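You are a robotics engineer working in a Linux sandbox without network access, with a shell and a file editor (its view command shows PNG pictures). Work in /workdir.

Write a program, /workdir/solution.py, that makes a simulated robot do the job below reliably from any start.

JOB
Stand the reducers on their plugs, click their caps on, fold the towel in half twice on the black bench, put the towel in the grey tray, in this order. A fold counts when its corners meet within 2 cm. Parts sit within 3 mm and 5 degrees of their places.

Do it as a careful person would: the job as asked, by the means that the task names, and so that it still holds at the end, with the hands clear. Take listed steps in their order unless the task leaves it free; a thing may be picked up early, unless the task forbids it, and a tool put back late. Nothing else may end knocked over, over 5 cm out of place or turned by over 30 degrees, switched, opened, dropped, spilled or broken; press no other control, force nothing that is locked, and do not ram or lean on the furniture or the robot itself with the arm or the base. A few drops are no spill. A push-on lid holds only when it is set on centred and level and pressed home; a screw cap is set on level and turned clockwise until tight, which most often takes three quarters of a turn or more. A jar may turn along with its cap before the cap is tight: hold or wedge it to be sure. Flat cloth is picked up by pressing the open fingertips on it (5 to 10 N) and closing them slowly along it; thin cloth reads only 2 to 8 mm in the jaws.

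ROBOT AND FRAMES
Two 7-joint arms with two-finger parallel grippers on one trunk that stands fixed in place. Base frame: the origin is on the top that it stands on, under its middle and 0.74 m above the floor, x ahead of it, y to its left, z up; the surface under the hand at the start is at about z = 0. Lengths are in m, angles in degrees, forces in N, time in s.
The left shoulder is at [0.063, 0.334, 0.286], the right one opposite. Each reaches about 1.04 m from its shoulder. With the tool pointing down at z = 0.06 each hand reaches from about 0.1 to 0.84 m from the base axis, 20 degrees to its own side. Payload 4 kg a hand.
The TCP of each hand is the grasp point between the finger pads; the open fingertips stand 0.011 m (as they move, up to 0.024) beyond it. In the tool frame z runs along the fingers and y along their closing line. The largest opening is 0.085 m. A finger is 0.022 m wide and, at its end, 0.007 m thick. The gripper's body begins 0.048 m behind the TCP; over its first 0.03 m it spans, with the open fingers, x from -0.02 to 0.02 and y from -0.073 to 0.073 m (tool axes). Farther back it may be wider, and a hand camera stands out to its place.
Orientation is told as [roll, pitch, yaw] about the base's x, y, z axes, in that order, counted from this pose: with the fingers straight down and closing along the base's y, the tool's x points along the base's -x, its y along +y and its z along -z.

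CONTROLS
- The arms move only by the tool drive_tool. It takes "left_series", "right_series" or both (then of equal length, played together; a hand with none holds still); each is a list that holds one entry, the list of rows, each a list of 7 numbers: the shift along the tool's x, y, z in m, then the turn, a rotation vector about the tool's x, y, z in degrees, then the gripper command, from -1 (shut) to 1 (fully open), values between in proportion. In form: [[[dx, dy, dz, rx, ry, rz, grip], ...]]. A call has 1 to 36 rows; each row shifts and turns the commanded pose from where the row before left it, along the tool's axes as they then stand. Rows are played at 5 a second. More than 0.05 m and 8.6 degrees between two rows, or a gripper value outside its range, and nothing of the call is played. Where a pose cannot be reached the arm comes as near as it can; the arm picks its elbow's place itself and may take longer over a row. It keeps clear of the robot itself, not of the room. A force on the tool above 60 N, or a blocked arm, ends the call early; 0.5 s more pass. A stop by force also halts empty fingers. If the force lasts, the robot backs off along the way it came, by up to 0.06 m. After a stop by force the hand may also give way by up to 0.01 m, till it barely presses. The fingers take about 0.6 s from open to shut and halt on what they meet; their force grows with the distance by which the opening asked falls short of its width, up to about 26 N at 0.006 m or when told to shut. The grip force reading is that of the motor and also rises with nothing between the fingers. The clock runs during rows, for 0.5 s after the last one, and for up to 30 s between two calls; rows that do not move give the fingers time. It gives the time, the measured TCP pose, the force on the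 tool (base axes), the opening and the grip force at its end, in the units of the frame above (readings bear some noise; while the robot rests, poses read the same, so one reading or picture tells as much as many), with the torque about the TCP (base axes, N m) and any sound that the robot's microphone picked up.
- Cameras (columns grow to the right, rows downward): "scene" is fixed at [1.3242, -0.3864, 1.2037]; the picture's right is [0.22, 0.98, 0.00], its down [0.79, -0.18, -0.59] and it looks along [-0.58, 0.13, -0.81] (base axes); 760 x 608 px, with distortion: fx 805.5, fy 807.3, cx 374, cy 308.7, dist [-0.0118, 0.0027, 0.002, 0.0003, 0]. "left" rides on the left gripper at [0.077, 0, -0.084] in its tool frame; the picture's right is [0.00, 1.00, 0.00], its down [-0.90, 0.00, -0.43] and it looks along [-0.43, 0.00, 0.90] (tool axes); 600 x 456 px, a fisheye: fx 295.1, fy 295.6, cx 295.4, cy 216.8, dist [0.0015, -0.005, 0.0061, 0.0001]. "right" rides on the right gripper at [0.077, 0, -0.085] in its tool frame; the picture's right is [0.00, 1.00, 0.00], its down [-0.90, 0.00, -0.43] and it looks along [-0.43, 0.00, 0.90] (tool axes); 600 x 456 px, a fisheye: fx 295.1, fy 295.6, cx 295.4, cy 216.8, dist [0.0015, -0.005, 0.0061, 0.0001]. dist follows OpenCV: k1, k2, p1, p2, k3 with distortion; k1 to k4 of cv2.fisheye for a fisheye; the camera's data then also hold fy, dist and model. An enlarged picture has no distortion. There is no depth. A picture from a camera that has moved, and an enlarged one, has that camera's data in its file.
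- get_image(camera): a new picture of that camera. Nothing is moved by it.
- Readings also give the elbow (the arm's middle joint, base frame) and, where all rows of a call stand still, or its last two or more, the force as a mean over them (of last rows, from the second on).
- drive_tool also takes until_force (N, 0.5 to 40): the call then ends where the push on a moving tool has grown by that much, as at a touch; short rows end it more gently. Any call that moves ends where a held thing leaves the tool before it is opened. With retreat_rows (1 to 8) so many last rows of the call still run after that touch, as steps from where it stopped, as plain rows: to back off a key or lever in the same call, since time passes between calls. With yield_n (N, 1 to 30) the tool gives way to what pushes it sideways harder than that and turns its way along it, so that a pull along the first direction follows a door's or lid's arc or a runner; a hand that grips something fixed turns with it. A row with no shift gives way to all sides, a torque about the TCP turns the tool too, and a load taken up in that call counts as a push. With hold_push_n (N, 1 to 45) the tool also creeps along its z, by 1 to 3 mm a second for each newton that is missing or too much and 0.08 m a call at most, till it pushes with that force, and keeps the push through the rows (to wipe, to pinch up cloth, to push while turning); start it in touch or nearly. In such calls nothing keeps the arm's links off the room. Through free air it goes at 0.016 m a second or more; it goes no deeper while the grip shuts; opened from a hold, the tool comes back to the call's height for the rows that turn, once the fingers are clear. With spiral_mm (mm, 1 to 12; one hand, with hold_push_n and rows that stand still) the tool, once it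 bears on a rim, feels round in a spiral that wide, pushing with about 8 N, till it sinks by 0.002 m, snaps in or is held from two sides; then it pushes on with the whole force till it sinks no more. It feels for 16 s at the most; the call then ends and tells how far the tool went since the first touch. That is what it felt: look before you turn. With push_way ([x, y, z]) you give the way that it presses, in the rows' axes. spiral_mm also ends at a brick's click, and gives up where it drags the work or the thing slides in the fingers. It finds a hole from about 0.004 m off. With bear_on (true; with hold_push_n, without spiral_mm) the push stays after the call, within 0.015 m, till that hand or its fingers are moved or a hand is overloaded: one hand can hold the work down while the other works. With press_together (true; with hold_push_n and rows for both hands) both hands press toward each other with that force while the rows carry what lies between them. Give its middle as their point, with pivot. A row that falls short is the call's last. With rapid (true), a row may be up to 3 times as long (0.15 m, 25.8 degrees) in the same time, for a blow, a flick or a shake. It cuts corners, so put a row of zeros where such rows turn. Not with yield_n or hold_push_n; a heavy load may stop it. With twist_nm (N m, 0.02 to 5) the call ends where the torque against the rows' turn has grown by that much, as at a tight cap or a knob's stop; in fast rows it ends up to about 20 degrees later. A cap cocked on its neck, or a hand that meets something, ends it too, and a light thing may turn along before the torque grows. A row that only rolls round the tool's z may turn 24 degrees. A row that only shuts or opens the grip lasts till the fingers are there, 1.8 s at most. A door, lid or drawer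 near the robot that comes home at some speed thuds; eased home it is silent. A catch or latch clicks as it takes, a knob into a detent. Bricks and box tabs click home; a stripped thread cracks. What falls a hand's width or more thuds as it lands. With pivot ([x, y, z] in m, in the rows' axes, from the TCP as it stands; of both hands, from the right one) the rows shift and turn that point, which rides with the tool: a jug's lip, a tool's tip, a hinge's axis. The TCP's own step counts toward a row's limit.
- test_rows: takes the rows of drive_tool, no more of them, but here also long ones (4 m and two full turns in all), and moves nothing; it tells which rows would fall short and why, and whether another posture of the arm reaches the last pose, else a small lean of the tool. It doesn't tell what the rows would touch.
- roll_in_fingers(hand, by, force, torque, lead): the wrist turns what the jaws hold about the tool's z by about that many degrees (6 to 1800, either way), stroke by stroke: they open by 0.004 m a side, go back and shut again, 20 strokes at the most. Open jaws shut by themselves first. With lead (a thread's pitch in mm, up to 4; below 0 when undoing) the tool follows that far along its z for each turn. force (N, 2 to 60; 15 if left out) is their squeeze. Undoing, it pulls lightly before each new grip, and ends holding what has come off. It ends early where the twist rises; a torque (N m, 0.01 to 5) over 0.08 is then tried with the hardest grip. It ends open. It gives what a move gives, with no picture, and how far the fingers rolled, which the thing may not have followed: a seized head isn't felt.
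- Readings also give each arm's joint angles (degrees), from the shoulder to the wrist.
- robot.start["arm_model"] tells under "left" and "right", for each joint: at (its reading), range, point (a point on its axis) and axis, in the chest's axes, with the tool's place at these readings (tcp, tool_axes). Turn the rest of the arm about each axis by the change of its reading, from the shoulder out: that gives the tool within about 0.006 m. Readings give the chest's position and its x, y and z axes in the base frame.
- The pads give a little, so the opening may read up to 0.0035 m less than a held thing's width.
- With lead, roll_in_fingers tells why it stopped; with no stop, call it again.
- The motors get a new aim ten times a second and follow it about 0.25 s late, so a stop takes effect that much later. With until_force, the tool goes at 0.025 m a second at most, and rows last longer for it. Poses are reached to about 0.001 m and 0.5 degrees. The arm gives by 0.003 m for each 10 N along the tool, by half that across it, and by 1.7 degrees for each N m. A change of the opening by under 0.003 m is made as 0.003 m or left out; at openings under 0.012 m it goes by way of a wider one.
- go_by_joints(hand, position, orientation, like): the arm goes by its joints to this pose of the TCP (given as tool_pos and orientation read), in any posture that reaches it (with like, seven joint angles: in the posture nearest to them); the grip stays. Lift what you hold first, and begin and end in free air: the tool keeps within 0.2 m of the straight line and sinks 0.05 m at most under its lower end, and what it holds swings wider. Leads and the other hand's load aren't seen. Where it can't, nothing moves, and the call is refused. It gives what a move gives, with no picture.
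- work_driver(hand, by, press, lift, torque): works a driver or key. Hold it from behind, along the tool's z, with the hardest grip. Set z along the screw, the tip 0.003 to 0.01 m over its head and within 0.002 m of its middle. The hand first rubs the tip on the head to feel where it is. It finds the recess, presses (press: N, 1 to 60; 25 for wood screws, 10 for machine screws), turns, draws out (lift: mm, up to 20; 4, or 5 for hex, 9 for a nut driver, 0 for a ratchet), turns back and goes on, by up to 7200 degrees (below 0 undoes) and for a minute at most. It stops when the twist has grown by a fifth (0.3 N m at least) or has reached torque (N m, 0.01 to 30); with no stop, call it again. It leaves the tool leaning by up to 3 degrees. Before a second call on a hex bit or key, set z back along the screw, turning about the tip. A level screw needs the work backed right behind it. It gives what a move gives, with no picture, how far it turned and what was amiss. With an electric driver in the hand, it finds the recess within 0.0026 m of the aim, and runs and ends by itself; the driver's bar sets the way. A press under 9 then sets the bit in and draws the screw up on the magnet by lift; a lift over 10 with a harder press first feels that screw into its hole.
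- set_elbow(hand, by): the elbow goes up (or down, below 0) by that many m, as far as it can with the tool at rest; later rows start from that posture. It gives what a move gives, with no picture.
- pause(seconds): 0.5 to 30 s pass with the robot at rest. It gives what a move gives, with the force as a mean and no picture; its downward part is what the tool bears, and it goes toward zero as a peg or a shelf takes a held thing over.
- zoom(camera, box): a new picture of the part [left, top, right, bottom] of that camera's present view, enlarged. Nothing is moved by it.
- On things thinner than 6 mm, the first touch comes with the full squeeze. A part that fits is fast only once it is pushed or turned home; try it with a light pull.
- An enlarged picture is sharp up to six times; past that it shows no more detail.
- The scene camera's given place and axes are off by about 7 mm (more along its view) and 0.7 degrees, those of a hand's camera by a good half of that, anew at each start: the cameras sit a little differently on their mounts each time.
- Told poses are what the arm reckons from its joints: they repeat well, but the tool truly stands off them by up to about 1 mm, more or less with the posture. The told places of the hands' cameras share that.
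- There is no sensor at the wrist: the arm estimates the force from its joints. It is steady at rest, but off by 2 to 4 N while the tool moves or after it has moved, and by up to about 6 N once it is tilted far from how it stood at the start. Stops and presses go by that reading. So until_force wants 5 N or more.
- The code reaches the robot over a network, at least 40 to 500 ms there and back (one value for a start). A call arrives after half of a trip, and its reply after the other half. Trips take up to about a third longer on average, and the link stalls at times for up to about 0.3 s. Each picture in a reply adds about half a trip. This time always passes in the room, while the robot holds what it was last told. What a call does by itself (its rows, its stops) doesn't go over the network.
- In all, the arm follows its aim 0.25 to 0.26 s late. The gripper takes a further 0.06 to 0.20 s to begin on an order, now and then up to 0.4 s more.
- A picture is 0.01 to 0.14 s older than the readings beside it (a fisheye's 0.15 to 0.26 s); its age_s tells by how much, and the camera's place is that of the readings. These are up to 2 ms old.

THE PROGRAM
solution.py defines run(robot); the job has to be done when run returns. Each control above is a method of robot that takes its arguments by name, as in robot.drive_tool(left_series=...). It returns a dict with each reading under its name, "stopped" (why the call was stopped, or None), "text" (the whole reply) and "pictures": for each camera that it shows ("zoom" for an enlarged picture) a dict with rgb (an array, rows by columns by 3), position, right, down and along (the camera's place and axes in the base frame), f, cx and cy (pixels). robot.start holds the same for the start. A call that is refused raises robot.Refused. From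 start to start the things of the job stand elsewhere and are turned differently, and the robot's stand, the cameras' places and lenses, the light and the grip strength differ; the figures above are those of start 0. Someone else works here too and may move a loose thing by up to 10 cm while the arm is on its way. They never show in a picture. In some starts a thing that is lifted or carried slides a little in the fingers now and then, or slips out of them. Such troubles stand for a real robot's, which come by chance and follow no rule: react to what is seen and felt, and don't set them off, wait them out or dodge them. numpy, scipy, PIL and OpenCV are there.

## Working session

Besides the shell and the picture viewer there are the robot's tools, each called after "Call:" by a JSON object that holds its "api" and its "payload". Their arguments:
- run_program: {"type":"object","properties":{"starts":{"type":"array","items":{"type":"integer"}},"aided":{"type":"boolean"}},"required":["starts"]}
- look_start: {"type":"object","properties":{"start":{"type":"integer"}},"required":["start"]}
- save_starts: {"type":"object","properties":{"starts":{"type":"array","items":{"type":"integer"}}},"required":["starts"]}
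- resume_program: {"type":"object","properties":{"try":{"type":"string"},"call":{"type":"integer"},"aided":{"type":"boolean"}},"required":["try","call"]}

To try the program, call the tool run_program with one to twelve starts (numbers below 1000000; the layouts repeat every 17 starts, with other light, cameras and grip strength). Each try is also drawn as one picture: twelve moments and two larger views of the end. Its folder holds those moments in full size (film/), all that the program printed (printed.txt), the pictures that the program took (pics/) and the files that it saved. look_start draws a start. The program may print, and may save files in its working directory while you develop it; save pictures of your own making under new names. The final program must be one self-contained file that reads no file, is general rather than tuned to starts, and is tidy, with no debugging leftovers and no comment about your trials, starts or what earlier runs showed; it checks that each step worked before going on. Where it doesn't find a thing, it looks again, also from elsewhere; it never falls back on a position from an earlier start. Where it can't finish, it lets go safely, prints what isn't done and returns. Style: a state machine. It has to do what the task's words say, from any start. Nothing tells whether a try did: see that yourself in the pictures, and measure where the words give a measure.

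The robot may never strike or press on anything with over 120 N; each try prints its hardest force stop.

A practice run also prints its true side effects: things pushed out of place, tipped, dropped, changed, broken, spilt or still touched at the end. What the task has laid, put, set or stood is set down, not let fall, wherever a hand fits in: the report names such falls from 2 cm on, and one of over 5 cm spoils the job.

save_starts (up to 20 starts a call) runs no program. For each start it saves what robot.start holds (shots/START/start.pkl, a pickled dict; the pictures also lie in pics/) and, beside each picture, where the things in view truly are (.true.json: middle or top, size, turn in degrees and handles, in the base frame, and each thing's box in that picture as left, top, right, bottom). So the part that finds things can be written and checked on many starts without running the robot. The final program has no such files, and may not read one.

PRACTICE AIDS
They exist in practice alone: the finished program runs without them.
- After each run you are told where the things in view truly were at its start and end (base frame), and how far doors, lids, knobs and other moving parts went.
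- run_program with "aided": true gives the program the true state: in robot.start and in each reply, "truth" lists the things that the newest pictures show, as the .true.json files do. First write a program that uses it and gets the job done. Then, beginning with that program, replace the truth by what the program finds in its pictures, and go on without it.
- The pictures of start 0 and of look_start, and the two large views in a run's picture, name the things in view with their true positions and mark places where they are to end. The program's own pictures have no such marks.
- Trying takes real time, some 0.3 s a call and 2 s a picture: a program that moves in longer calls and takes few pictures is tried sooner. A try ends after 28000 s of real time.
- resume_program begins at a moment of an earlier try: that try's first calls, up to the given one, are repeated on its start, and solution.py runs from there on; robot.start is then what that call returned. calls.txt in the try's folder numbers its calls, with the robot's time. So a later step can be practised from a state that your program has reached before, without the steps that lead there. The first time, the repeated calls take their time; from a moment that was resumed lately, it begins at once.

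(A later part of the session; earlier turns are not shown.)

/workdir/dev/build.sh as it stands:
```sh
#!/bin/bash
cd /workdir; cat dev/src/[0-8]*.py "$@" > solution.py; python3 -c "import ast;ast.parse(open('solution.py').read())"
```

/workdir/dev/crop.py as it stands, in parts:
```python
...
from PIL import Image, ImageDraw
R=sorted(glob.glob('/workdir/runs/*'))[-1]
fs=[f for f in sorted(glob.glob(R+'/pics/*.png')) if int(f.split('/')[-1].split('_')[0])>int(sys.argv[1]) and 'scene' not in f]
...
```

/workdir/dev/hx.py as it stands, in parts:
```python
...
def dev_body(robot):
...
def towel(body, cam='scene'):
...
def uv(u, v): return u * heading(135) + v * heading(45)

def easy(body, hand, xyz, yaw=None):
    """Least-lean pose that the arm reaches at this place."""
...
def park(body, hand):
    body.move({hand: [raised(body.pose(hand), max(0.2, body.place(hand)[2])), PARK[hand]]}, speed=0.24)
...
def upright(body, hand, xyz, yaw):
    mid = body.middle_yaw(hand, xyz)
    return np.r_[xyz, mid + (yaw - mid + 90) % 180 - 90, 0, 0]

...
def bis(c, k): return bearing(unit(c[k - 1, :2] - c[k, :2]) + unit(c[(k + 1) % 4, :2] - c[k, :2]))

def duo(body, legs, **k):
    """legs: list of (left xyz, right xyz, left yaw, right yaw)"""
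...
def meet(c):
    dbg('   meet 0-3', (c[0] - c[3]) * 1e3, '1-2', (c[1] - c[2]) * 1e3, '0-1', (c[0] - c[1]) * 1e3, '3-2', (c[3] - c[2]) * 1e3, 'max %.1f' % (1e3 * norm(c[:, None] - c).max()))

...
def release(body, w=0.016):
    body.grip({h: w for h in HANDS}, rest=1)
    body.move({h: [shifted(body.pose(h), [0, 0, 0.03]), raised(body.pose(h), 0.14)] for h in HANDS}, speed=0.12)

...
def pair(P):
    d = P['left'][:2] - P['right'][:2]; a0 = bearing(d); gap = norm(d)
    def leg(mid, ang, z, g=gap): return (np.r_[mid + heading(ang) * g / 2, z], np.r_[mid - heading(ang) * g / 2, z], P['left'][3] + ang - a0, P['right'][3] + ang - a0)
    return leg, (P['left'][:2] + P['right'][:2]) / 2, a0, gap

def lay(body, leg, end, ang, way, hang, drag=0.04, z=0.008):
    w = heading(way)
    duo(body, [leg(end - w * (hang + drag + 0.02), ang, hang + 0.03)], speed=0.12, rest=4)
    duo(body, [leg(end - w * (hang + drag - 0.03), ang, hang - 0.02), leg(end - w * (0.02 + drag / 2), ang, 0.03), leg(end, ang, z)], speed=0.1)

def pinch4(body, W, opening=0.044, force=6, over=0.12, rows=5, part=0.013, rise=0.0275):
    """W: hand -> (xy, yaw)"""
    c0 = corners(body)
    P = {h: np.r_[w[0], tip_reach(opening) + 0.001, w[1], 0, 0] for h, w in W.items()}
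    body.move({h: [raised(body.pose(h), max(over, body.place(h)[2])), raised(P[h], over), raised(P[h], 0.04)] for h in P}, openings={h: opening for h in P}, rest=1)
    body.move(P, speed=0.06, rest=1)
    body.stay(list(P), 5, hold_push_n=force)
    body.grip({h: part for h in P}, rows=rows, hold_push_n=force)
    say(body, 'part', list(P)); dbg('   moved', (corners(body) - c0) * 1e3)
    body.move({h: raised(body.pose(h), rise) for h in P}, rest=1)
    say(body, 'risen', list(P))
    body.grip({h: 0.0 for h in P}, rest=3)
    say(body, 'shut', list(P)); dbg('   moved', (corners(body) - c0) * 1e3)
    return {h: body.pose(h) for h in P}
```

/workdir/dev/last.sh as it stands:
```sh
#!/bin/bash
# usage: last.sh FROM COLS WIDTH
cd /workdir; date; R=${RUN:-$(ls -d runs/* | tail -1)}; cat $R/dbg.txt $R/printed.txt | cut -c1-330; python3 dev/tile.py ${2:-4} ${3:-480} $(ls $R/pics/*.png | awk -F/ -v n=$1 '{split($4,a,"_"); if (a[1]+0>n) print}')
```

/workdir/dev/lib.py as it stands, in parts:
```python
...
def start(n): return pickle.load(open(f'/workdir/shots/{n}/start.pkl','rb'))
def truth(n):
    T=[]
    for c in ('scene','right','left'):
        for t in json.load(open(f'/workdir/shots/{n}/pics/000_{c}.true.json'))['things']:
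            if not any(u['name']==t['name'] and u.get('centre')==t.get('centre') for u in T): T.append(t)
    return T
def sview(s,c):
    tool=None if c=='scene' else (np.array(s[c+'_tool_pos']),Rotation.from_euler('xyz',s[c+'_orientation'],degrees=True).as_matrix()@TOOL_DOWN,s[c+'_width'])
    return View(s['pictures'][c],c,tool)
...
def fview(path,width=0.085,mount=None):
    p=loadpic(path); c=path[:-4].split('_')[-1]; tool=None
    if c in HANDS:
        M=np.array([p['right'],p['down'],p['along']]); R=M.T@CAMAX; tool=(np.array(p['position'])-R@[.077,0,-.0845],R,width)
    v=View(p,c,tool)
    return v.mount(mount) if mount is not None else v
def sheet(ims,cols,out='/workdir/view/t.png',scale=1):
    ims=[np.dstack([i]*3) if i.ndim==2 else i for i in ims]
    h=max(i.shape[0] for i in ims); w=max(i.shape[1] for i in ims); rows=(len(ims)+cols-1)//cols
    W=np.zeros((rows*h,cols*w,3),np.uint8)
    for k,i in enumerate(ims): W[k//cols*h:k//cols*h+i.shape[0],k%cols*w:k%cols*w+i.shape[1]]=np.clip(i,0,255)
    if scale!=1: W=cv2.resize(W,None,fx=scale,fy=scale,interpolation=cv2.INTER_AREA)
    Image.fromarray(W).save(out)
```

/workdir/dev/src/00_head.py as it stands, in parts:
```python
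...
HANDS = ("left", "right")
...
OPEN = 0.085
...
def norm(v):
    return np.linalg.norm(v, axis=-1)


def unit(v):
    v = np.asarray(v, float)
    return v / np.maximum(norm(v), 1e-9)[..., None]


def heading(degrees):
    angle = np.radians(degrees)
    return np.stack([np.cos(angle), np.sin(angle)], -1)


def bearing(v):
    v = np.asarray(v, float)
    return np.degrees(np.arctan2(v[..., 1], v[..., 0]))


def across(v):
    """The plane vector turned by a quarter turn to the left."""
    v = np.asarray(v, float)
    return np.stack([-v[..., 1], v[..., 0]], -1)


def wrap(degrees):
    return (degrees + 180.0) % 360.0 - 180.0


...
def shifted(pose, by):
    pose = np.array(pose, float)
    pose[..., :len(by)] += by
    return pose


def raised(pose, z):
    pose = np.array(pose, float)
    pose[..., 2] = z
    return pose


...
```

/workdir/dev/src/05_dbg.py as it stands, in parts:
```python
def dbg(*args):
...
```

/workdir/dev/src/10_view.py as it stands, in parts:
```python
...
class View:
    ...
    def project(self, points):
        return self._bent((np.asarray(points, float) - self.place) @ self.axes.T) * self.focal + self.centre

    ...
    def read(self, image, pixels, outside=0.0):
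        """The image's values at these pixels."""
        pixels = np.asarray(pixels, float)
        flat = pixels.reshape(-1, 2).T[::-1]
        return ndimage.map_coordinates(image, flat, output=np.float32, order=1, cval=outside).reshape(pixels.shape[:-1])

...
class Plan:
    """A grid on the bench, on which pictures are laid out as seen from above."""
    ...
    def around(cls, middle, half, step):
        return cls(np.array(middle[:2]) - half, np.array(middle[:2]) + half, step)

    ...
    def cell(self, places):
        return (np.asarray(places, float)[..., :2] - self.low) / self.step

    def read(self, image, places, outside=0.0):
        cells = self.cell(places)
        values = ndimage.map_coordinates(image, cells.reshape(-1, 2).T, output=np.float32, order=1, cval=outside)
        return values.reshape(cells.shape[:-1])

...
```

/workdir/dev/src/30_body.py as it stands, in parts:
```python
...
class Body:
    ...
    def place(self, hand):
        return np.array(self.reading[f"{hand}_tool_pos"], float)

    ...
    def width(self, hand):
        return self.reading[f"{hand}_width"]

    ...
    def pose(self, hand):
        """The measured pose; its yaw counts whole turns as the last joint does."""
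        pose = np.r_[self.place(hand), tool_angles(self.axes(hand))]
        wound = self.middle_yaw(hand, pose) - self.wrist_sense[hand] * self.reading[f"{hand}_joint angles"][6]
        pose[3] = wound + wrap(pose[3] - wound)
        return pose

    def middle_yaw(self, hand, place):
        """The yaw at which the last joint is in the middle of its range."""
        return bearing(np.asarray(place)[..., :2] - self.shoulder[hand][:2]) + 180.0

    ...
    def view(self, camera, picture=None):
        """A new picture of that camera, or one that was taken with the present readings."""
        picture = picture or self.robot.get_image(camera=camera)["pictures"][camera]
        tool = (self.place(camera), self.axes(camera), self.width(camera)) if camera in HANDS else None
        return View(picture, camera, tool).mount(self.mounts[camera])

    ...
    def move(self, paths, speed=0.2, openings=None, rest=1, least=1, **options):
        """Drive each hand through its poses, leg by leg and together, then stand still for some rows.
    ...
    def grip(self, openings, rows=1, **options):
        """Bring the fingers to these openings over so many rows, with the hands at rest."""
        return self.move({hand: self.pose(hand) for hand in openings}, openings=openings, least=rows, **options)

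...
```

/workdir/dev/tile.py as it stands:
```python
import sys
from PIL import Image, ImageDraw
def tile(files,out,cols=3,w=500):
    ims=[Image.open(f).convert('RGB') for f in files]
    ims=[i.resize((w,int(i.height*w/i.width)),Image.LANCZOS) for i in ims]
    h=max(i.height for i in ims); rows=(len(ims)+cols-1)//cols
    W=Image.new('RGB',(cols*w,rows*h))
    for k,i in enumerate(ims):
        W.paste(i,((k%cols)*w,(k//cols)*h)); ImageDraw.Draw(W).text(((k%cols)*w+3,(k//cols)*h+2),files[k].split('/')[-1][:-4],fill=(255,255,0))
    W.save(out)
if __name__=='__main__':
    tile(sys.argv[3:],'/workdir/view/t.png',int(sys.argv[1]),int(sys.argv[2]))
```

View /workdir/view/t.png

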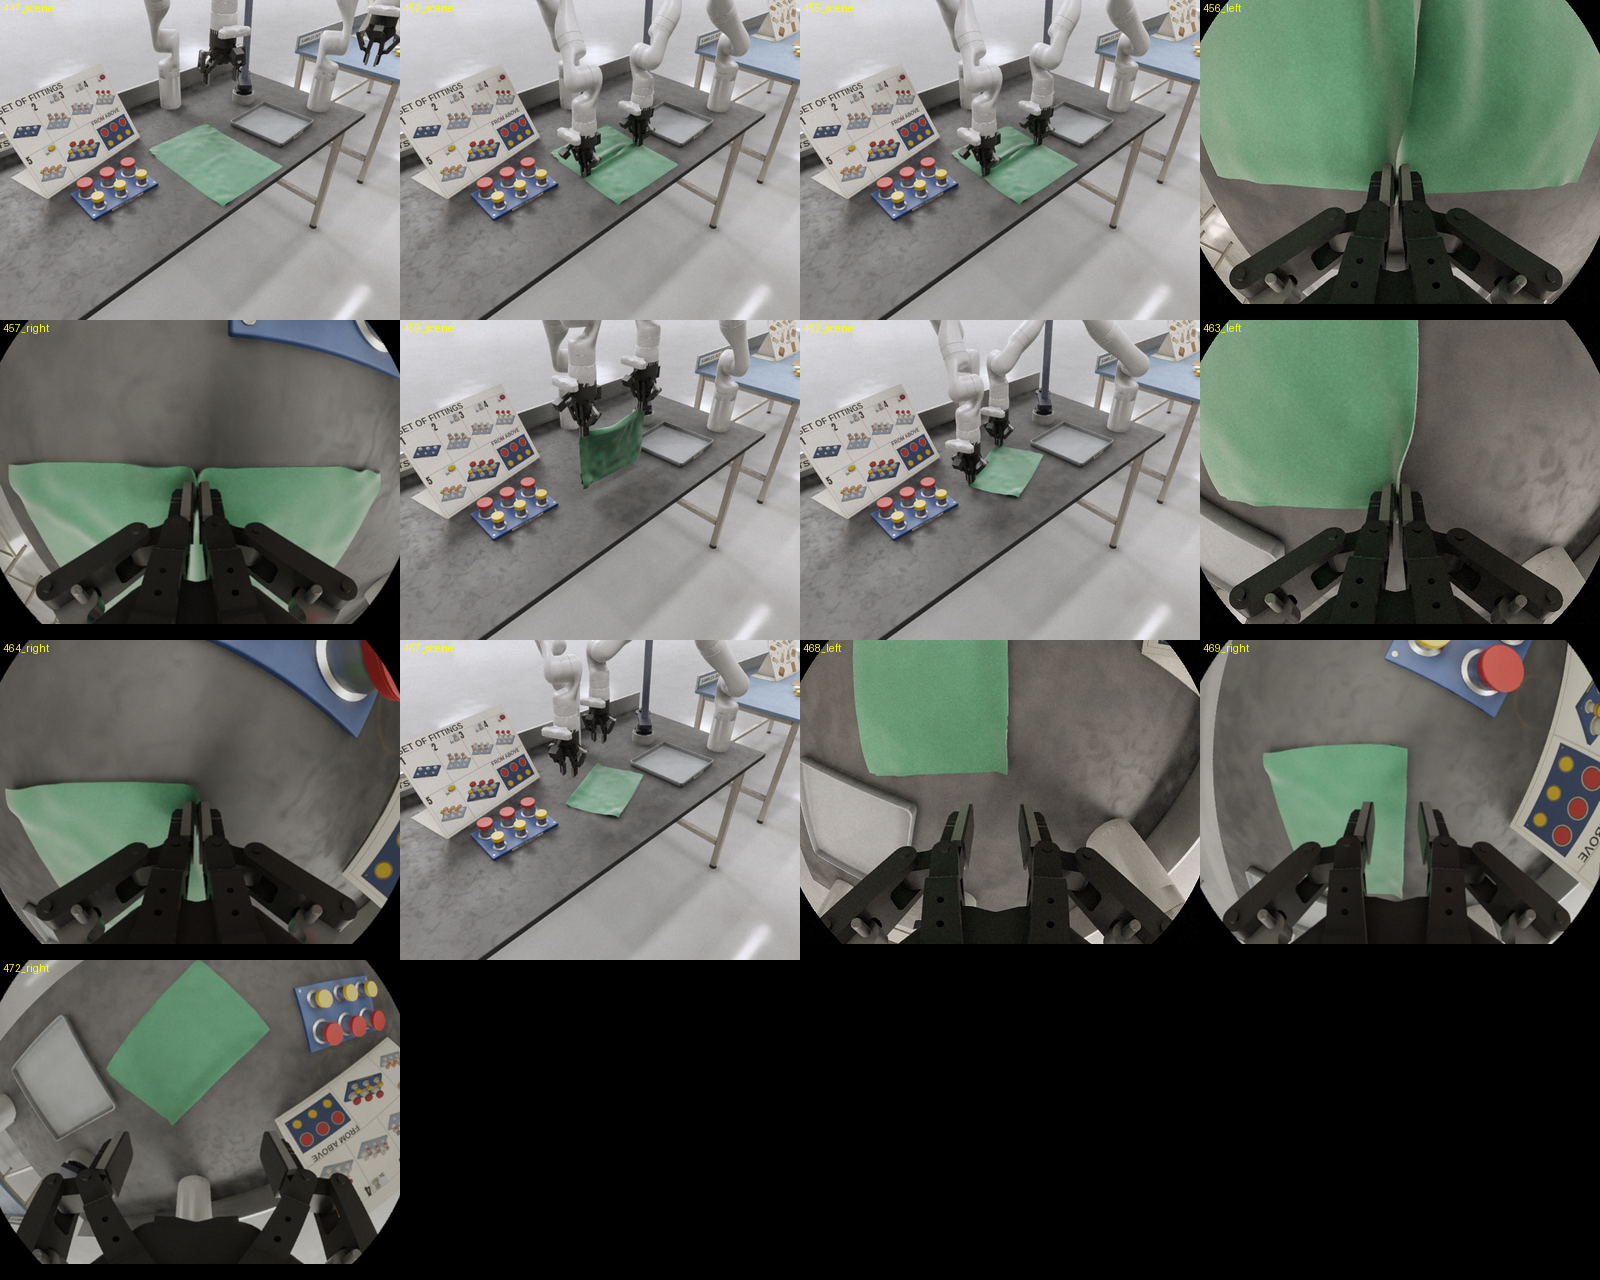

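```bash
cd /workdir; head -5 runs/008_start1/dbg.txt | cut -c1-300; tail -3 runs/025_start1/calls.txt; cat > dev/t_green.py <<'E'
from lib import *
ims=[]
for n in range(17):
    s=start(n); v=sview(s,'scene')
    t=[x for x in truth(n) if x['name']=='towel'][0]
    g=v.colours['green']; m=g>0.1
    k,lab,st,_=cv2.connectedComponentsWithStats(m.astype(np.uint8)); o=np.argsort(-st[1:,4])+1
    c=v.project(np.array(t['centre'])).round().astype(int)
    print(n,t['centre'],t['lies_open'],'areas',st[o[:3],4],'green',np.percentile(g[lab==o[0]],[5,25,50,90]).round(2), 'rest',np.percentile(g[~ndimage.binary_dilation(m,iterations=3)],[50,99,99.9]).round(3))
    im=v.rgb.copy()
    for p in v.project(np.array(t['own_corners'])): cv2.circle(im,tuple(p.round().astype(int).tolist()),3,(255,0,0),1)
    im=cv2.copyMakeBorder(im,100,100,100,100,cv2.BORDER_CONSTANT)
    ims.append(cv2.resize(im[c[1]+30:c[1]+170,c[0]+10:c[0]+190],None,fx=1.7,fy=1.7,interpolation=cv2.INTER_CUBIC))
sheet(ims,6)
E
cd dev; python3 t_green.py
```

```text
calibration 4 1.0 [0.253 3.5 -2.5 0.428 3.7 1.5]
mount [0.000 0.004 -0.003 0.000 0.004 0.002] [0.654 -0.442 314.9] 17.1
[0.464 -0.604 150.0] [0.472 -0.612 148.7] 4.0
scene [0.224 -3.0 -13.8 -7.3 -2.5 1.1]
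left [0.584 2.4 0.382 -6.0 0.183 -3.4]
415 648.9 s drive_tool
416 651.1 s drive_tool
417 651.1 s get_image
0 [0.345, -0.087, 0.021] 0.27 areas [5881] green [0.12 0.17 0.23 0.29] rest [-0.006  0.004  0.009]
1 [0.381, -0.154, 0.027] 0.22 areas [4624] green [0.12 0.18 0.24 0.32] rest [-0.006  0.01   0.018]
2 [0.225, -0.264, 0.02] 0.25 areas [4447    1] green [0.12 0.18 0.25 0.32] rest [-0.005  0.012  0.023]
3 [0.259, -0.266, 0.024] 0.23 areas [3465   33] green [0.11 0.16 0.23 0.32] rest [-0.005  0.014  0.055]
4 [0.26, -0.267, 0.023] 0.23 areas [3792] green [0.12 0.17 0.23 0.3 ] rest [-0.004  0.011  0.022]
5 [0.314, -0.123, 0.021] 0.27 areas [3420] green [0.11 0.16 0.21 0.31] rest [-0.005  0.011  0.018]
6 [0.283, -0.255, 0.021] 0.27 areas [5378] green [0.12 0.17 0.24 0.32] rest [-0.005  0.004  0.013]
7 [0.306, -0.268, 0.022] 0.24 areas [3998   12] green [0.12 0.17 0.22 0.31] rest [-0.006  0.005  0.01 ]
8 [0.38, -0.122, 0.021] 0.27 areas [5425] green [0.13 0.19 0.26 0.32] rest [-0.005  0.013  0.024]
9 [0.261, -0.285, 0.022] 0.28 areas [4030  181    1] green [0.12 0.17 0.21 0.28] rest [-0.006  0.005  0.009]
10 [0.371, -0.172, 0.022] 0.25 areas [4013   37   29] green [0.12 0.17 0.24 0.31] rest [-0.004  0.007  0.015]
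11 [0.303, -0.138, 0.022] 0.26 areas [4028] green [0.12 0.18 0.24 0.31] rest [-0.003  0.004  0.009]
12 [0.38, -0.122, 0.021] 0.27 areas [5545] green [0.12 0.18 0.24 0.31] rest [-0.005  0.008  0.015]
13 [0.29, -0.171, 0.022] 0.24 areas [2642   51] green [0.11 0.16 0.21 0.28] rest [-0.003  0.006  0.013]
14 [0.316, -0.113, 0.021] 0.26 areas [5074] green [0.11 0.16 0.22 0.31] rest [-0.004  0.01   0.021]
15 [0.315, -0.174, 0.024] 0.21 areas [4463   41] green [0.12 0.18 0.24 0.32] rest [-0.004  0.005  0.013]
16 [0.385, -0.14, 0.025] 0.24 areas [4303] green [0.12 0.18 0.24 0.32] rest [-0.003  0.01   0.019]
```

View /workdir/view/t.png

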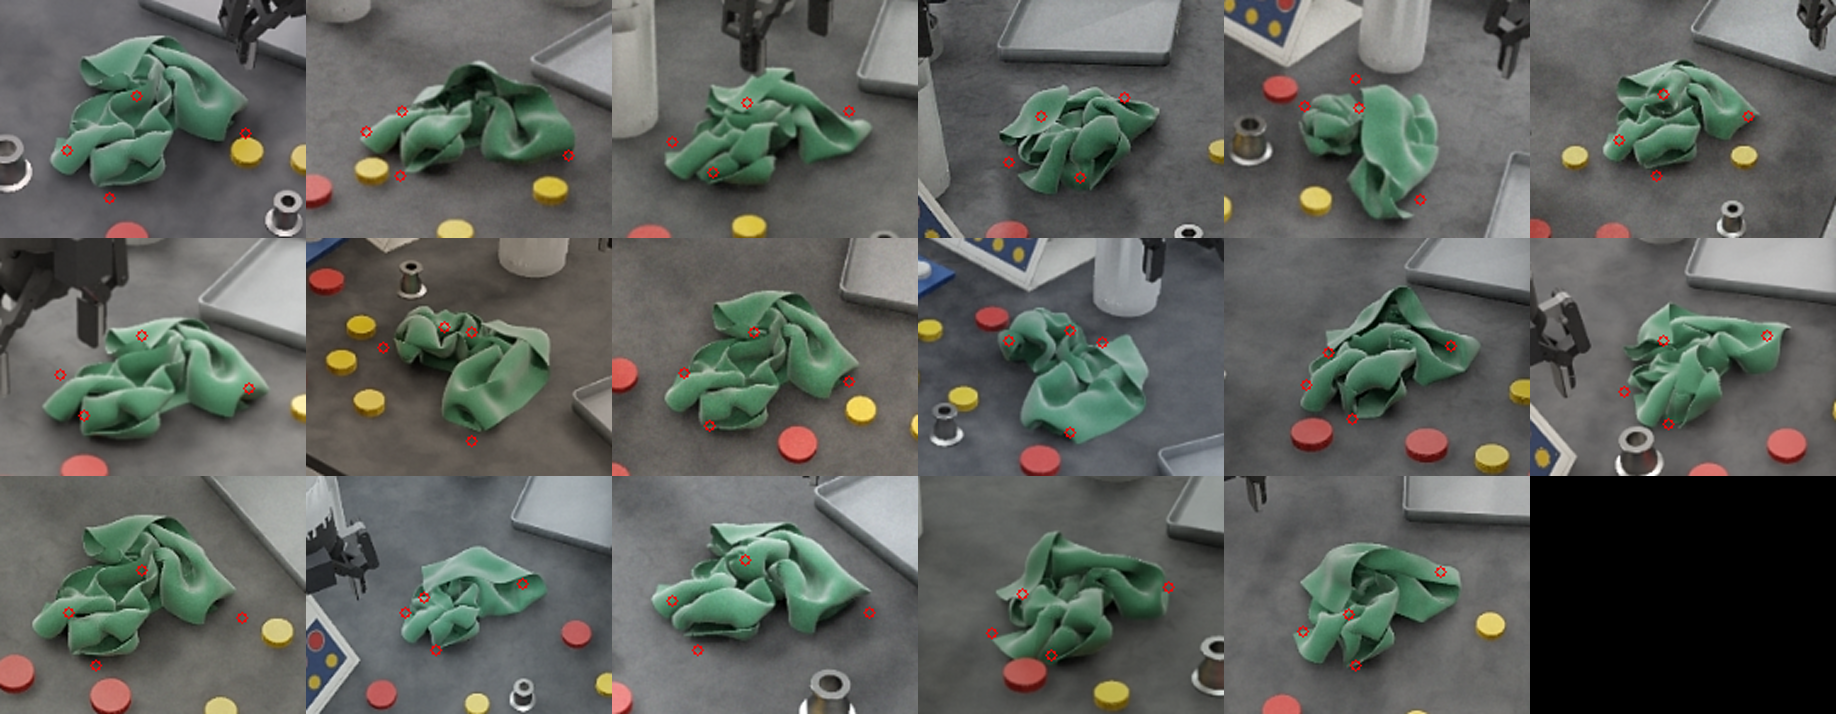

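```bash
cd /workdir/dev; cat > src/25_cloth.py <<'E'
# ---------------------------------------------------------------- the towel's outline

TOWEL = np.array([0.386, 0.292])


@dataclass
class Tip:
    """A point at which the towel's outline turns; its flaw is small where it looks like a flat corner."""
    place: np.ndarray
    inward: np.ndarray
    flaw: float


def fit_line(points):
    """A point and the direction of the line through these points."""
    line = cv2.fitLine(np.float32(points) * 1000, cv2.DIST_HUBER, 1.0, 0.01, 0.01).ravel().astype(float)
    return line[2:] / 1000, line[:2] * np.sign(line[:2] @ (points[-1] - points[0]))


def crossing(first, second):
    (a, along_a), (b, along_b) = first, second
    slant = along_a @ across(along_b)
    return a + along_a * ((b - a) @ across(along_b)) / (slant if abs(slant) > 0.05 else 0.05)


class Outline:
    """The towel as a picture shows it from above: points round it, counterclockwise and one STEP apart."""
    STEP = 0.002

    def __init__(self, view, points, hidden):
        self.view, self.points, self.hidden = view, points, hidden
        self.area = cv2.contourArea(np.float32(points))
        self.middle = (points.min(0) + points.max(0)) / 2

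    @classmethod
    def find(cls, view, level=0.003):
        green = view.colours["green"]
        excess = cv2.GaussianBlur((green * (view.bright + 15)).astype(np.float32), (0, 0), 0.5)
        share = excess / np.maximum(cv2.dilate(excess, np.ones((5, 5), np.uint8)), 4.0)
        plan = Plan((-0.15, -0.95), (1.0, 0.45), 0.001)
        green, share, clear = plan.lay(view, level, green, share, view.clear)
        cloth = cv2.morphologyEx(np.uint8((green > 0.045) & (share > 0.45) & (clear > 0.99)), cv2.MORPH_CLOSE, np.ones((5, 5), np.uint8))
        labels, count = ndimage.label(cloth)
        sure = np.bincount(labels[green > 0.12], minlength=count + 2)[1:]
        if sure.max() * plan.step ** 2 < 0.002:
            return None
        border = max(cv2.findContours(np.uint8(labels == 1 + sure.argmax()), cv2.RETR_EXTERNAL, cv2.CHAIN_APPROX_NONE)[0], key=len)
        border = ndimage.gaussian_filter1d(plan.place(border[:, 0, ::-1]), 1.5, axis=0, mode="wrap")
        if cv2.contourArea(np.float32(border), oriented=True) < 0:
            border = border[::-1]
        length = np.r_[0, np.cumsum(norm(np.diff(border, axis=0)))]
        points = np.stack([np.interp(np.arange(0, length[-1], cls.STEP), length, axis) for axis in border.T], -1)
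        return cls(view, points, plan.read(cv2.erode(clear, np.ones((9, 9), np.uint8)), points) < 0.99)

    def stretch(self, index, near, far):
        """The points from near to far along the outline from this one; backward where these are negative."""
        steps = np.arange(round(abs(near) / self.STEP), round(abs(far) / self.STEP) + 1)
        return self.points[(index + int(np.sign(far)) * steps) % len(self.points)]

    def covers(self, places):
        """How far inside the outline these places lie."""
        border = np.float32(self.points * 1000)
        return np.array([cv2.pointPolygonTest(border, (1000 * x, 1000 * y), True) for x, y in np.reshape(places, (-1, 2))]) / 1000

    def tips(self):
        """The outline's tips, the most corner-like first."""
        span = int(0.024 / self.STEP)
        ahead, behind = (unit(np.roll(self.points, shift, 0) - self.points) for shift in (-span, span))
        angle = (bearing(behind) - bearing(ahead)) % 360
        tips = []
        for index in np.flatnonzero((angle < 140) & (angle <= ndimage.minimum_filter1d(angle, 2 * span, mode="wrap")) & ~self.hidden):
            sides = [self.stretch(index, 0.008, far) for far in (0.05, -0.05)]
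            lines = [fit_line(side) for side in sides]
            bent = max(np.abs((side - point) @ across(along)).max() for side, (point, along) in zip(sides, lines))
            square = abs((bearing(lines[1][1]) - bearing(lines[0][1])) % 360 - 90)
            blunt = norm(crossing(*lines) - self.points[index])
            flaw = square / 15 + bent / 0.004 + max(blunt - 0.003, 0) / 0.006
            tips.append(Tip(self.points[index], unit(ahead[index] + behind[index]), float(flaw)))
        return sorted(tips, key=lambda tip: tip.flaw)

    def corners(self):
        """The corners of the quadrangle that the outline follows, with a long side first, and how far it strays from it."""
        box = cv2.boxPoints(cv2.minAreaRect(np.float32(self.points * 1000))).astype(float) / 1000
        nearest = np.sort(norm(self.points - box[:, None]).argmin(1))
        corners = np.array([crossing(fit_line(self.stretch(i, 0.016, 0.08)), fit_line(self.stretch(i, -0.016, -0.08))) for i in nearest])
        sides = np.roll(corners, -1, 0) - corners
        inside = np.sum((self.points[:, None] - corners) * across(unit(sides)), -1).min(1)
        first = int(norm(sides)[1::2].sum() > norm(sides)[::2].sum())
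        return np.roll(corners, -first, 0), np.abs(inside).max()
E
cat > t_out.py <<'E'
from lib import *
M=np.array([0.253,3.5,-2.5,0.428,3.7,1.5])/1e3
ims=[]
import sys
for f,c in [('018_start1/pics/441',[[0.712,-0.109],[0.507,0.099],[0.23,-0.169],[0.434,-0.372]]),('025_start1/pics/472',[[0.583,-0.121],[0.308,-0.021],[0.299,-0.029],[0.570,-0.129]]),('020_start1/pics/467',[[0.475,-0.342],[0.263,-0.137],[0.230,-0.169],[0.436,-0.375]]),('022_start1/pics/467',[[0.556,-0.152],[0.297,-0.027],[0.274,-0.035],[0.535,-0.121]])]:
    v=fview('/workdir/runs/'+f+'_right.png',mount=M)
    t=time.time(); o=Outline.find(v); k,stray=o.corners(); tips=o.tips(); t=time.time()-t
    print(f,'%.2fs'%t,o.hidden.sum(),round(o.area,4),k.round(4).tolist(),'stray',round(stray,4),'sides',norm(k-np.roll(k,-1,0)).round(4),[round(x.flaw,2) for x in tips])
    print('   err',[((k[norm(k-p).argmin()]-p)*1e3).round(1).tolist() for p in np.array(c)])
    pl=Plan.around(o.middle,0.25,0.001); im=np.ascontiguousarray(np.dstack(pl.lay(v,0.003,*np.moveaxis(v.rgb,-1,0))).astype(np.uint8))
    for p in pl.cell(o.points[::3]): im[int(round(p[0])),int(round(p[1]))]=(255,255,0)
    for p in pl.cell(np.array(c)): cv2.circle(im,(int(p[1]),int(p[0])),3,(255,0,0),1)
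    ims.append(im)
sheet(ims,4)
E
python3 t_out.py
```

```text
018_start1/pics/441 0.23s 87 0.1139 [[0.4314, -0.3839], [0.6942, -0.1298], [0.5085, 0.0991], [0.227, -0.1728]] stray 0.0159 sides [0.3656 0.2948 0.3914 0.2938] [0.48, 0.72]
   err [[-17.8, -20.8], [1.5, 0.1], [-3.0, -3.8], [-2.6, -11.9]]
025_start1/pics/472 0.13s 17 0.059 [[0.239, -0.2049], [0.5166, -0.3065], [0.584, -0.1224], [0.3042, -0.0177]] stray 0.0055 sides [0.2955 0.1961 0.2988 0.1982] [0.37, 1.09, 1.31]
   err [[1.0, -1.4], [-3.8, 3.3], [5.2, 11.3], [14.0, 6.6]]
020_start1/pics/467 0.12s 0 0.0583 [[0.5751, -0.2472], [0.3636, -0.0326], [0.2253, -0.1704], [0.4353, -0.3876]] stray 0.0097 sides [0.3013 0.1952 0.3022 0.1981] [0.11, 0.51, 1.48, 2.3]
   err [[-39.7, -45.6], [-37.7, -33.4], [-4.7, -1.4], [-0.7, -12.6]]
022_start1/pics/467 0.11s 0 0.0599 [[0.2109, -0.2078], [0.4908, -0.3081], [0.5596, -0.1545], [0.2617, -0.0116]] stray 0.0246 sides [0.2973 0.1683 0.3304 0.2027] [1.11, 1.41, 1.68, 7.67, 9.36]
   err [[3.6, -2.5], [-35.3, 15.4], [-12.3, 23.4], [24.6, -33.5]]
```

View /workdir/view/t.png

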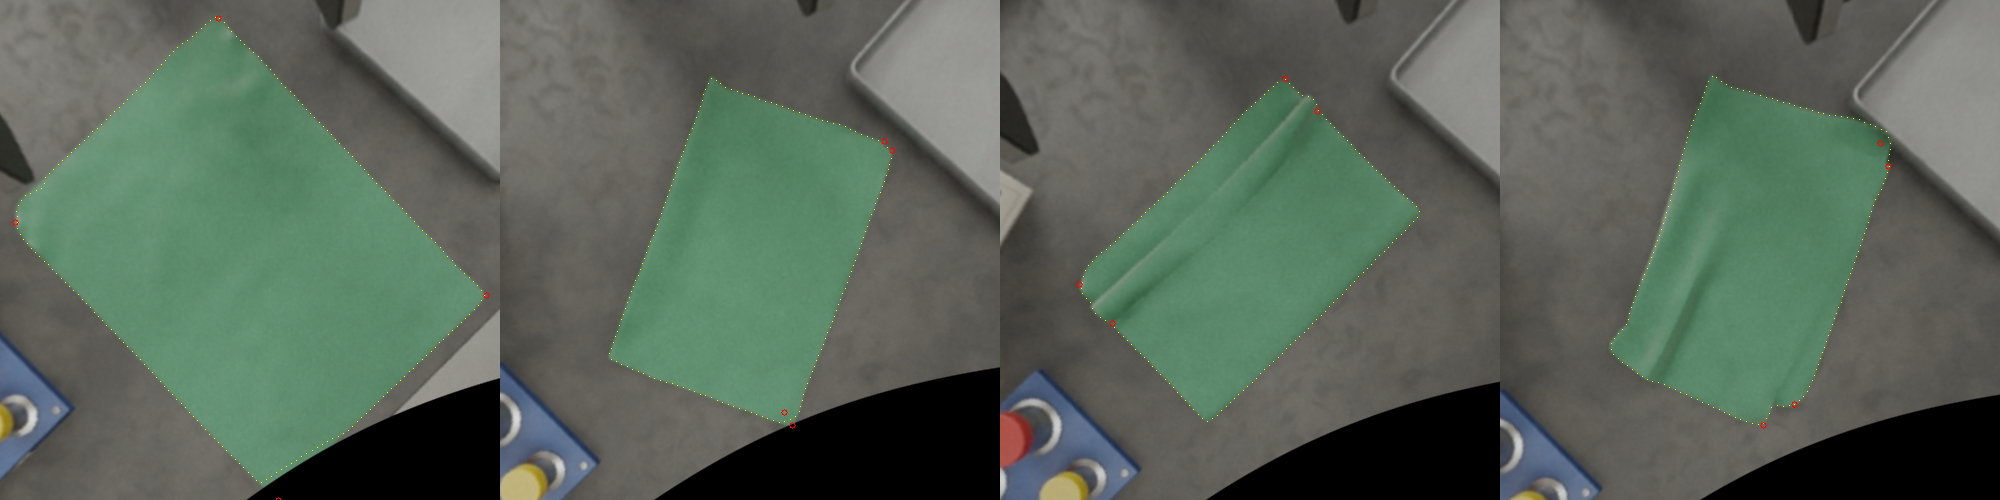

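```bash
cd /workdir/dev; cat >> hx.py <<'E'

MOUNT = np.array([0.253, 3.5, -2.5, 0.428, 3.7, 1.5]) / 1e3
def survey(body, xy, z=0.36):
    body.mounts['right'] = MOUNT
    p = easy(body, 'right', np.r_[xy, z]); p[:2] += 0.04 * heading(p[3] + 180)
    body.move({'right': [raised(body.pose('right'), max(0.15, body.place('right')[2])), p]}, speed=0.24, openings={'right': OPEN}, rest=2)
    o = Outline.find(body.view('right')); k, stray = o.corners()
    dbg('outline', k, 'stray %.1f' % (stray * 1e3), norm(k - np.roll(k, -1, 0)) * 1e3, o.hidden.sum())
    return k

def near_yaw(body, hand, xy, yaw):
    mid = body.middle_yaw(hand, xy)
    return mid + wrap(yaw - mid)
E
cat > e14.py <<'E'

def run(robot):
    body = dev_body(robot)
    k = survey(body, uv(-0.41, 0.18))
    m = [(k[0] + k[1]) / 2, (k[2] + k[3]) / 2]
    m.sort(key=lambda p: -p[1])
    side = unit(m[0] - m[1]); a = bearing(side)
    W = {'left': (m[0] - 0.02 * side, near_yaw(body, 'left', m[0], a + 180)), 'right': (m[1] + 0.013 * side, near_yaw(body, 'right', m[1], a))}
    dbg(W)
    P = pinch4(body, W, over=0.2)
    towel(body, 'left'); c = towel(body, 'right')
    if min(body.width(h) for h in HANDS) < 0.0006: return
    leg, mid, a0, gap = pair(P)
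    duo(body, [leg(mid, a0, 0.18)], speed=0.12, rest=3); meet(towel(body))
    ang = 100
    lay(body, leg, np.array([0.38, -0.14]), ang, ang + 90, 0.13)
    meet(towel(body)); towel(body, 'left'); towel(body, 'right')
    release(body, 0.03)
    meet(towel(body)); towel(body, 'left'); towel(body, 'right')
    park(body, 'left'); survey(body, np.array([0.43, -0.14]), 0.25)
E
./build.sh dev/hx.py dev/e14.py
```

```text
(no output)
```

Call:
{"api": "resume_program", "payload": {"try": "025_start1", "call": 417, "aided": true}}

```text
start 1: the program ran to its end; ended at 695 s after 28 calls; force stops 0; side effects: none; picture: runs/026_start1/film.png
truly, at the start (base frame, m): large reducer middle [0.919, -0.383, 0.023], turned 167.0 degrees; large reducer middle [0.763, -0.408, 0.023], turned -86.0 degrees; large reducer middle [0.711, -0.279, 0.023], turned 152.0 degrees; small reducer middle [0.845, -0.304, 0.02], turned -171.0 degrees; small reducer middle [0.821, -0.53, 0.02], turned 50.0 degrees; small reducer middle [0.766, -0.215, 0.02], turned -1.0 degrees; red dust cap middle [0.618, -0.243, 0.006], turned 142.0 degrees; red dust cap middle [0.638, -0.123, 0.006], turned -48.0 degrees; red dust cap middle [0.502, -0.314, 0.006], turned -46.0 degrees; yellow dust cap middle [0.463, -0.251, 0.006], turned -55.0 degrees; yellow dust cap middle [0.492, -0.057, 0.006], turned 88.0 degrees; yellow dust cap middle [0.571, -0.158, 0.006], turned 57.0 degrees; towel middle [0.381, -0.154, 0.027], its own corners [[0.456, -0.217, 0.001], [0.369, -0.261, 0.001], [0.374, -0.218, 0.033], [0.412, -0.032, 0.001]], 22% lying open; black bench top [0.376, -0.26, 0.0], turned 135.0 degrees; towel tray top [0.229, 0.1, 0.004], turned 139.0 degrees;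 fittings leaflet middle [0.471, -0.613, 0.133], turned 149.0 degrees
truly, at the end (base frame, m): large reducer middle [0.682, -0.521, 0.035], turned 127.0 degrees; large reducer middle [0.629, -0.467, 0.035], turned -85.0 degrees; large reducer middle [0.576, -0.414, 0.035], turned 139.0 degrees; small reducer middle [0.68, -0.416, 0.032], turned -173.0 degrees; small reducer middle [0.733, -0.469, 0.032], turned 76.0 degrees; small reducer middle [0.626, -0.363, 0.032], turned 2.0 degrees; red dust cap middle [0.629, -0.467, 0.054], turned 147.0 degrees; red dust cap middle [0.682, -0.521, 0.054], turned -58.0 degrees; red dust cap middle [0.576, -0.414, 0.054], turned -14.0 degrees; yellow dust cap middle [0.626, -0.363, 0.049], turned -54.0 degrees; yellow dust cap middle [0.733, -0.469, 0.049], turned 90.0 degrees; yellow dust cap middle [0.68, -0.417, 0.05], turned 70.0 degrees; towel middle [0.431, -0.122, 0.006], its own corners [[0.488, -0.019, 0.001], [0.459, -0.021, 0.002], [0.481, -0.021, 0.003], [0.479, -0.037, 0.013]], 26% lying open; black bench top [0.376, -0.26, 0.0], turned 135.0 degrees; towel tray top [0.229, 0.1, 0.004], turned 139.0 degrees; grey tray middle [0.229, 0.1, 0.013], turned 139.0 degrees
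```

```bash
cd /workdir/dev; ./last.sh 478 4 400 | uniq
```

```text
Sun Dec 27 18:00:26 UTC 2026
outline [[0.239 -0.206] [0.517 -0.307] [0.584 -0.122] [0.304 -0.018]] stray 4.5 [295.8 196.8 298.5 199.5] 0
{'left': (array([ 0.43714866, -0.08878764]), np.float64(250.45276493652395)), 'right': (array([ 0.38190484, -0.24438359]), np.float64(70.45276493652395))}
664.6 (71) part l [0.438 -0.090 0.027 250.7 -0.300 -0.300] F [-0.900 0.000 6.1] w10.7 r [0.383 -0.244 0.026 70.1 0.100 0.300] F [0.000 3.1 4.5] w10.5  
   moved [[-16.0 6.0 0.000] [22.0 -2.0 0.000] [27.0 1.0 0.000] [-16.0 6.0 1.000]]
665.8 (74) risen l [0.438 -0.090 0.027 250.7 -0.300 -0.300] F [-0.100 -0.300 4.5] w10.7 r [0.382 -0.244 0.026 70.1 0.200 0.200] F [1.0 1.5 2.6] w10.5  
671.9 (84) shut l [0.437 -0.090 0.026 250.7 -0.200 -0.500] F [-0.400 0.000 3.7] w4.0 r [0.382 -0.244 0.026 70.1 0.100 0.300] F [-0.400 0.700 1.6] w3.2  
   moved [[-19.0 6.0 0.000] [22.0 -2.0 0.000] [27.0 2.0 0.000] [-19.0 6.0 1.000]]
  towel [[0.564 -0.115 0.009] [0.330 -0.023 0.001] [0.326 -0.027 0.001] [0.551 -0.123 0.011]] sides [0.252 0.006 0.245 0.015] diag [0.254 0.243] {'centre': [0.413, -0.158, 0.004], 'top_z': 0.026, 'lies_open': 0.45}
675.1 (98) duo l [0.437 -0.089 0.201 250.7 -0.000 0.200] F [-0.600 -1.1 -2.0] w4.0 r [0.383 -0.244 0.203 70.3 -0.200 -0.500] F [0.600 3.5 1.3] w3.2  
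  towel [[0.464 -0.074 0.065] [0.438 -0.068 0.062] [0.451 -0.079 0.047] [0.455 -0.088 0.053]] sides [0.027 0.023 0.012 0.021] diag [0.023 0.028] {'centre': [0.414, -0.158, 0.12], 'top_z': 0.199, 'lies_open': 0.08}
   meet 0-3 [9.0 14.0 12.0] 1-2 [-13.0 11.0 15.0] 0-1 [26.0 -6.0 3.0] 3-2 [4.0 -9.0 6.0] max 27.7
678.4 (113) duo l [0.553 -0.027 0.185 280.5 0.200 -0.100] F [0.700 -1.2 1.4] w3.5 r [0.581 -0.187 0.184 99.9 0.100 -0.000] F [0.800 0.800 0.100] w3.2  
682.0 (126) duo l [0.366 -0.060 0.033 280.5 0.100 -0.200] F [3.3 -3.3 0.500] w3.5 r [0.394 -0.221 0.033 99.9 0.000 0.000] F [1.2 3.0 1.5] w3.2  
  towel [[0.484 -0.019 0.001] [0.456 -0.021 0.002] [0.479 -0.021 0.003] [0.476 -0.036 0.012]] sides [0.028 0.023 0.018 0.022] diag [0.006 0.027] {'centre': [0.431, -0.122, 0.005], 'top_z': 0.029, 'lies_open': 0.25}
   meet 0-3 [8.0 17.0 -11.0] 1-2 [-23.0 0.000 -1.0] 0-1 [28.0 2.0 -1.0] 3-2 [-3.0 -15.0 9.0] max 28.1
  towel [[0.484 -0.019 0.001] [0.456 -0.021 0.002] [0.479 -0.021 0.003] [0.476 -0.036 0.012]] sides [0.028 0.023 0.018 0.022] diag [0.006 0.027] {'centre': [0.431, -0.122, 0.005], 'top_z': 0.029, 'lies_open': 0.25}
  towel [[0.488 -0.019 0.001] [0.459 -0.021 0.002] [0.481 -0.021 0.003] [0.479 -0.037 0.013]] sides [0.029 0.022 0.019 0.023] diag [0.008 0.028] {'centre': [0.431, -0.122, 0.006], 'top_z': 0.035, 'lies_open': 0.26}
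   meet 0-3 [9.0 18.0 -12.0] 1-2 [-22.0 0.000 -1.0] 0-1 [29.0 2.0 -1.0] 3-2 [-2.0 -16.0 10.0] max 29.1
  towel [[0.488 -0.019 0.001] [0.459 -0.021 0.002] [0.481 -0.021 0.003] [0.479 -0.037 0.013]] sides [0.029 0.022 0.019 0.023] diag [0.008 0.028] {'centre': [0.431, -0.122, 0.006], 'top_z': 0.035, 'lies_open': 0.26}
outline [[0.524 -0.212] [0.490 -0.018] [0.335 -0.039] [0.374 -0.235]] stray 6.5 [197.1 156.5 200.0 152.3] 0
```

View /workdir/view/t.png

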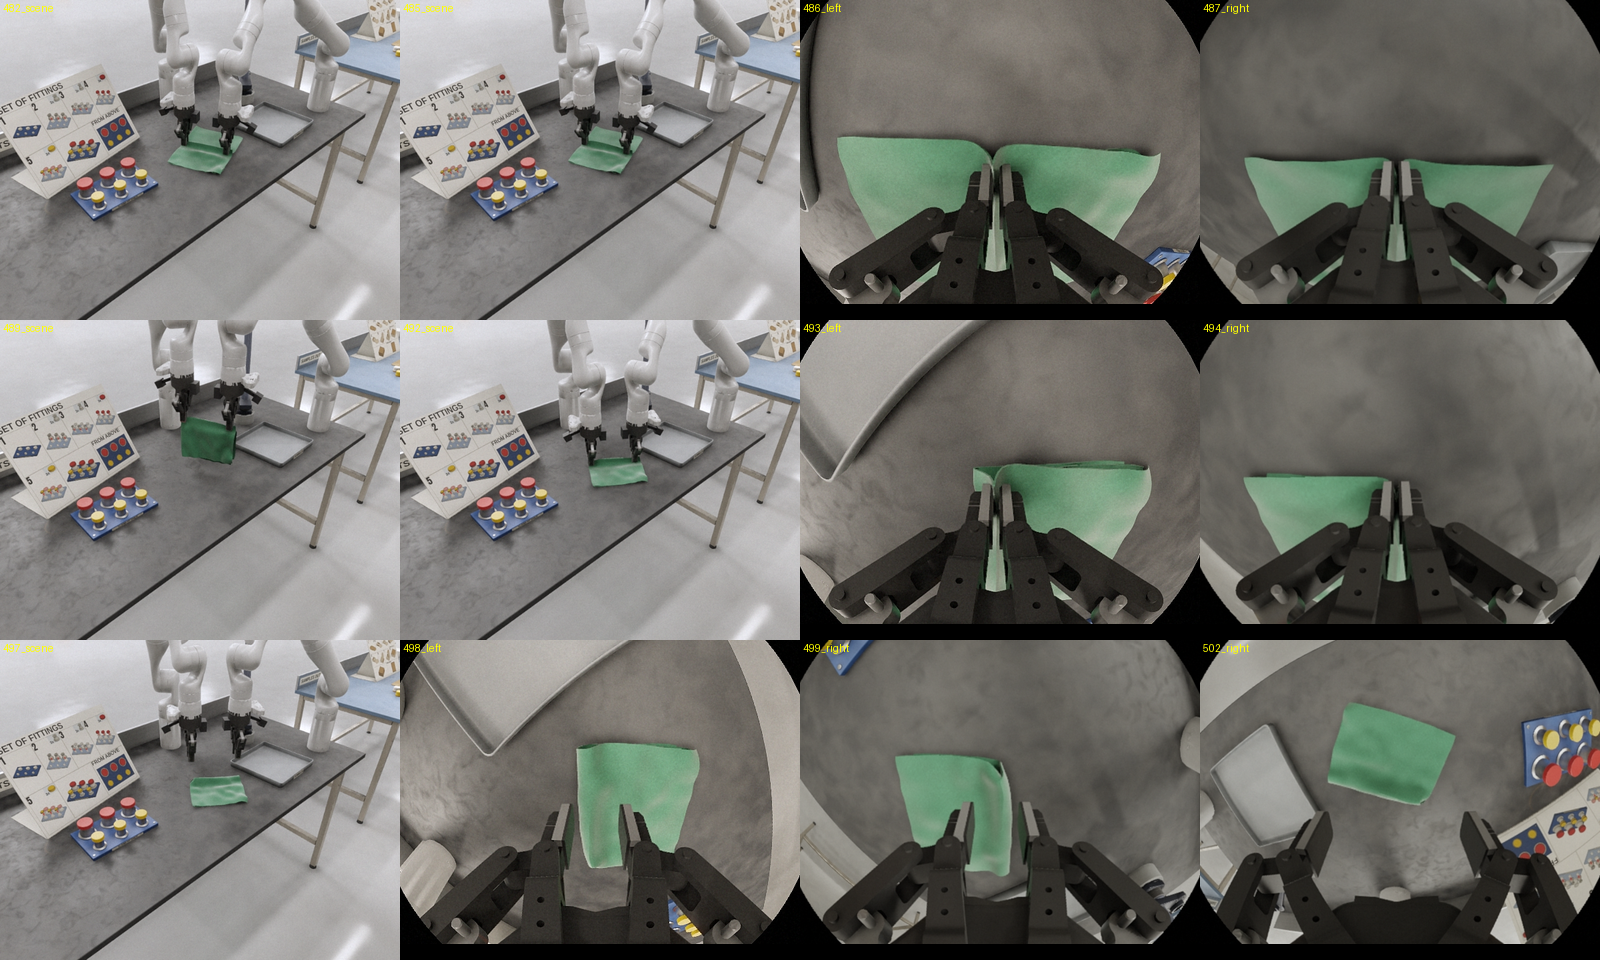

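```bash
cd /workdir/dev; python3 - <<'E'
s=open('hx.py').read()
s=s.replace("part=0.013, rise=0.0275)","part=0.013, rise=0.0035)").replace("body.move({h: raised(body.pose(h), rise) for h in P}, rest=1)","body.move({h: shifted(body.pose(h), [0, 0, rise]) for h in P}, rest=0)").replace("body.grip({h: 0.0 for h in P}, rest=3)","body.grip({h: 0.0 for h in P}, rest=0)")
s+='''
def ears(body, k):
    c = corners(body)
    dbg('   ears', [np.r_[p[:2] - k[norm(k - p[:2]).argmin()], p[2]] * 1e3 for p in c])
'''
open('hx.py','w').write(s)
E
cat > e15.py <<'E'

def run(robot):
    body = dev_body(robot)
    c = corners(body)
    W = {}
    for h, k in (('left', 1), ('right', 0)):
        b = bis(c, k); W[h] = (c[k, :2] + 0.012 * heading(b), upright(body, h, c[k], b + 90)[3])
    P = pinch4(body, W, 0.04, over=0.2)
    towel(body, 'left'); c = towel(body, 'right')
    if min(body.width(h) for h in HANDS) < 0.0006: return
    leg, mid, a0, gap = pair(P)
    duo(body, [leg(uv(-0.42, 0.3), a0, 0.2), leg(uv(-0.42, 0.15), a0, 0.40)], speed=0.15, rest=3); towel(body)
    gap += 0.004
    w = heading(45); end = uv(-0.42, 0.41)
    duo(body, [leg(end - w * 0.42, 135, 0.40, gap)], speed=0.12, rest=4); towel(body)
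    duo(body, [leg(end - w * 0.37, 135, 0.35, gap), leg(end - w * 0.04, 135, 0.03, gap), leg(end, 135, 0.008, gap)], speed=0.12)
    towel(body); towel(body, 'left'); towel(body, 'right')
    release(body, 0.03)
    towel(body); towel(body, 'left'); towel(body, 'right')
    park(body, 'left'); ears(body, survey(body, uv(-0.42, 0.24), 0.4))
E
./build.sh dev/hx.py dev/e15.py
```

```text
(no output)
```

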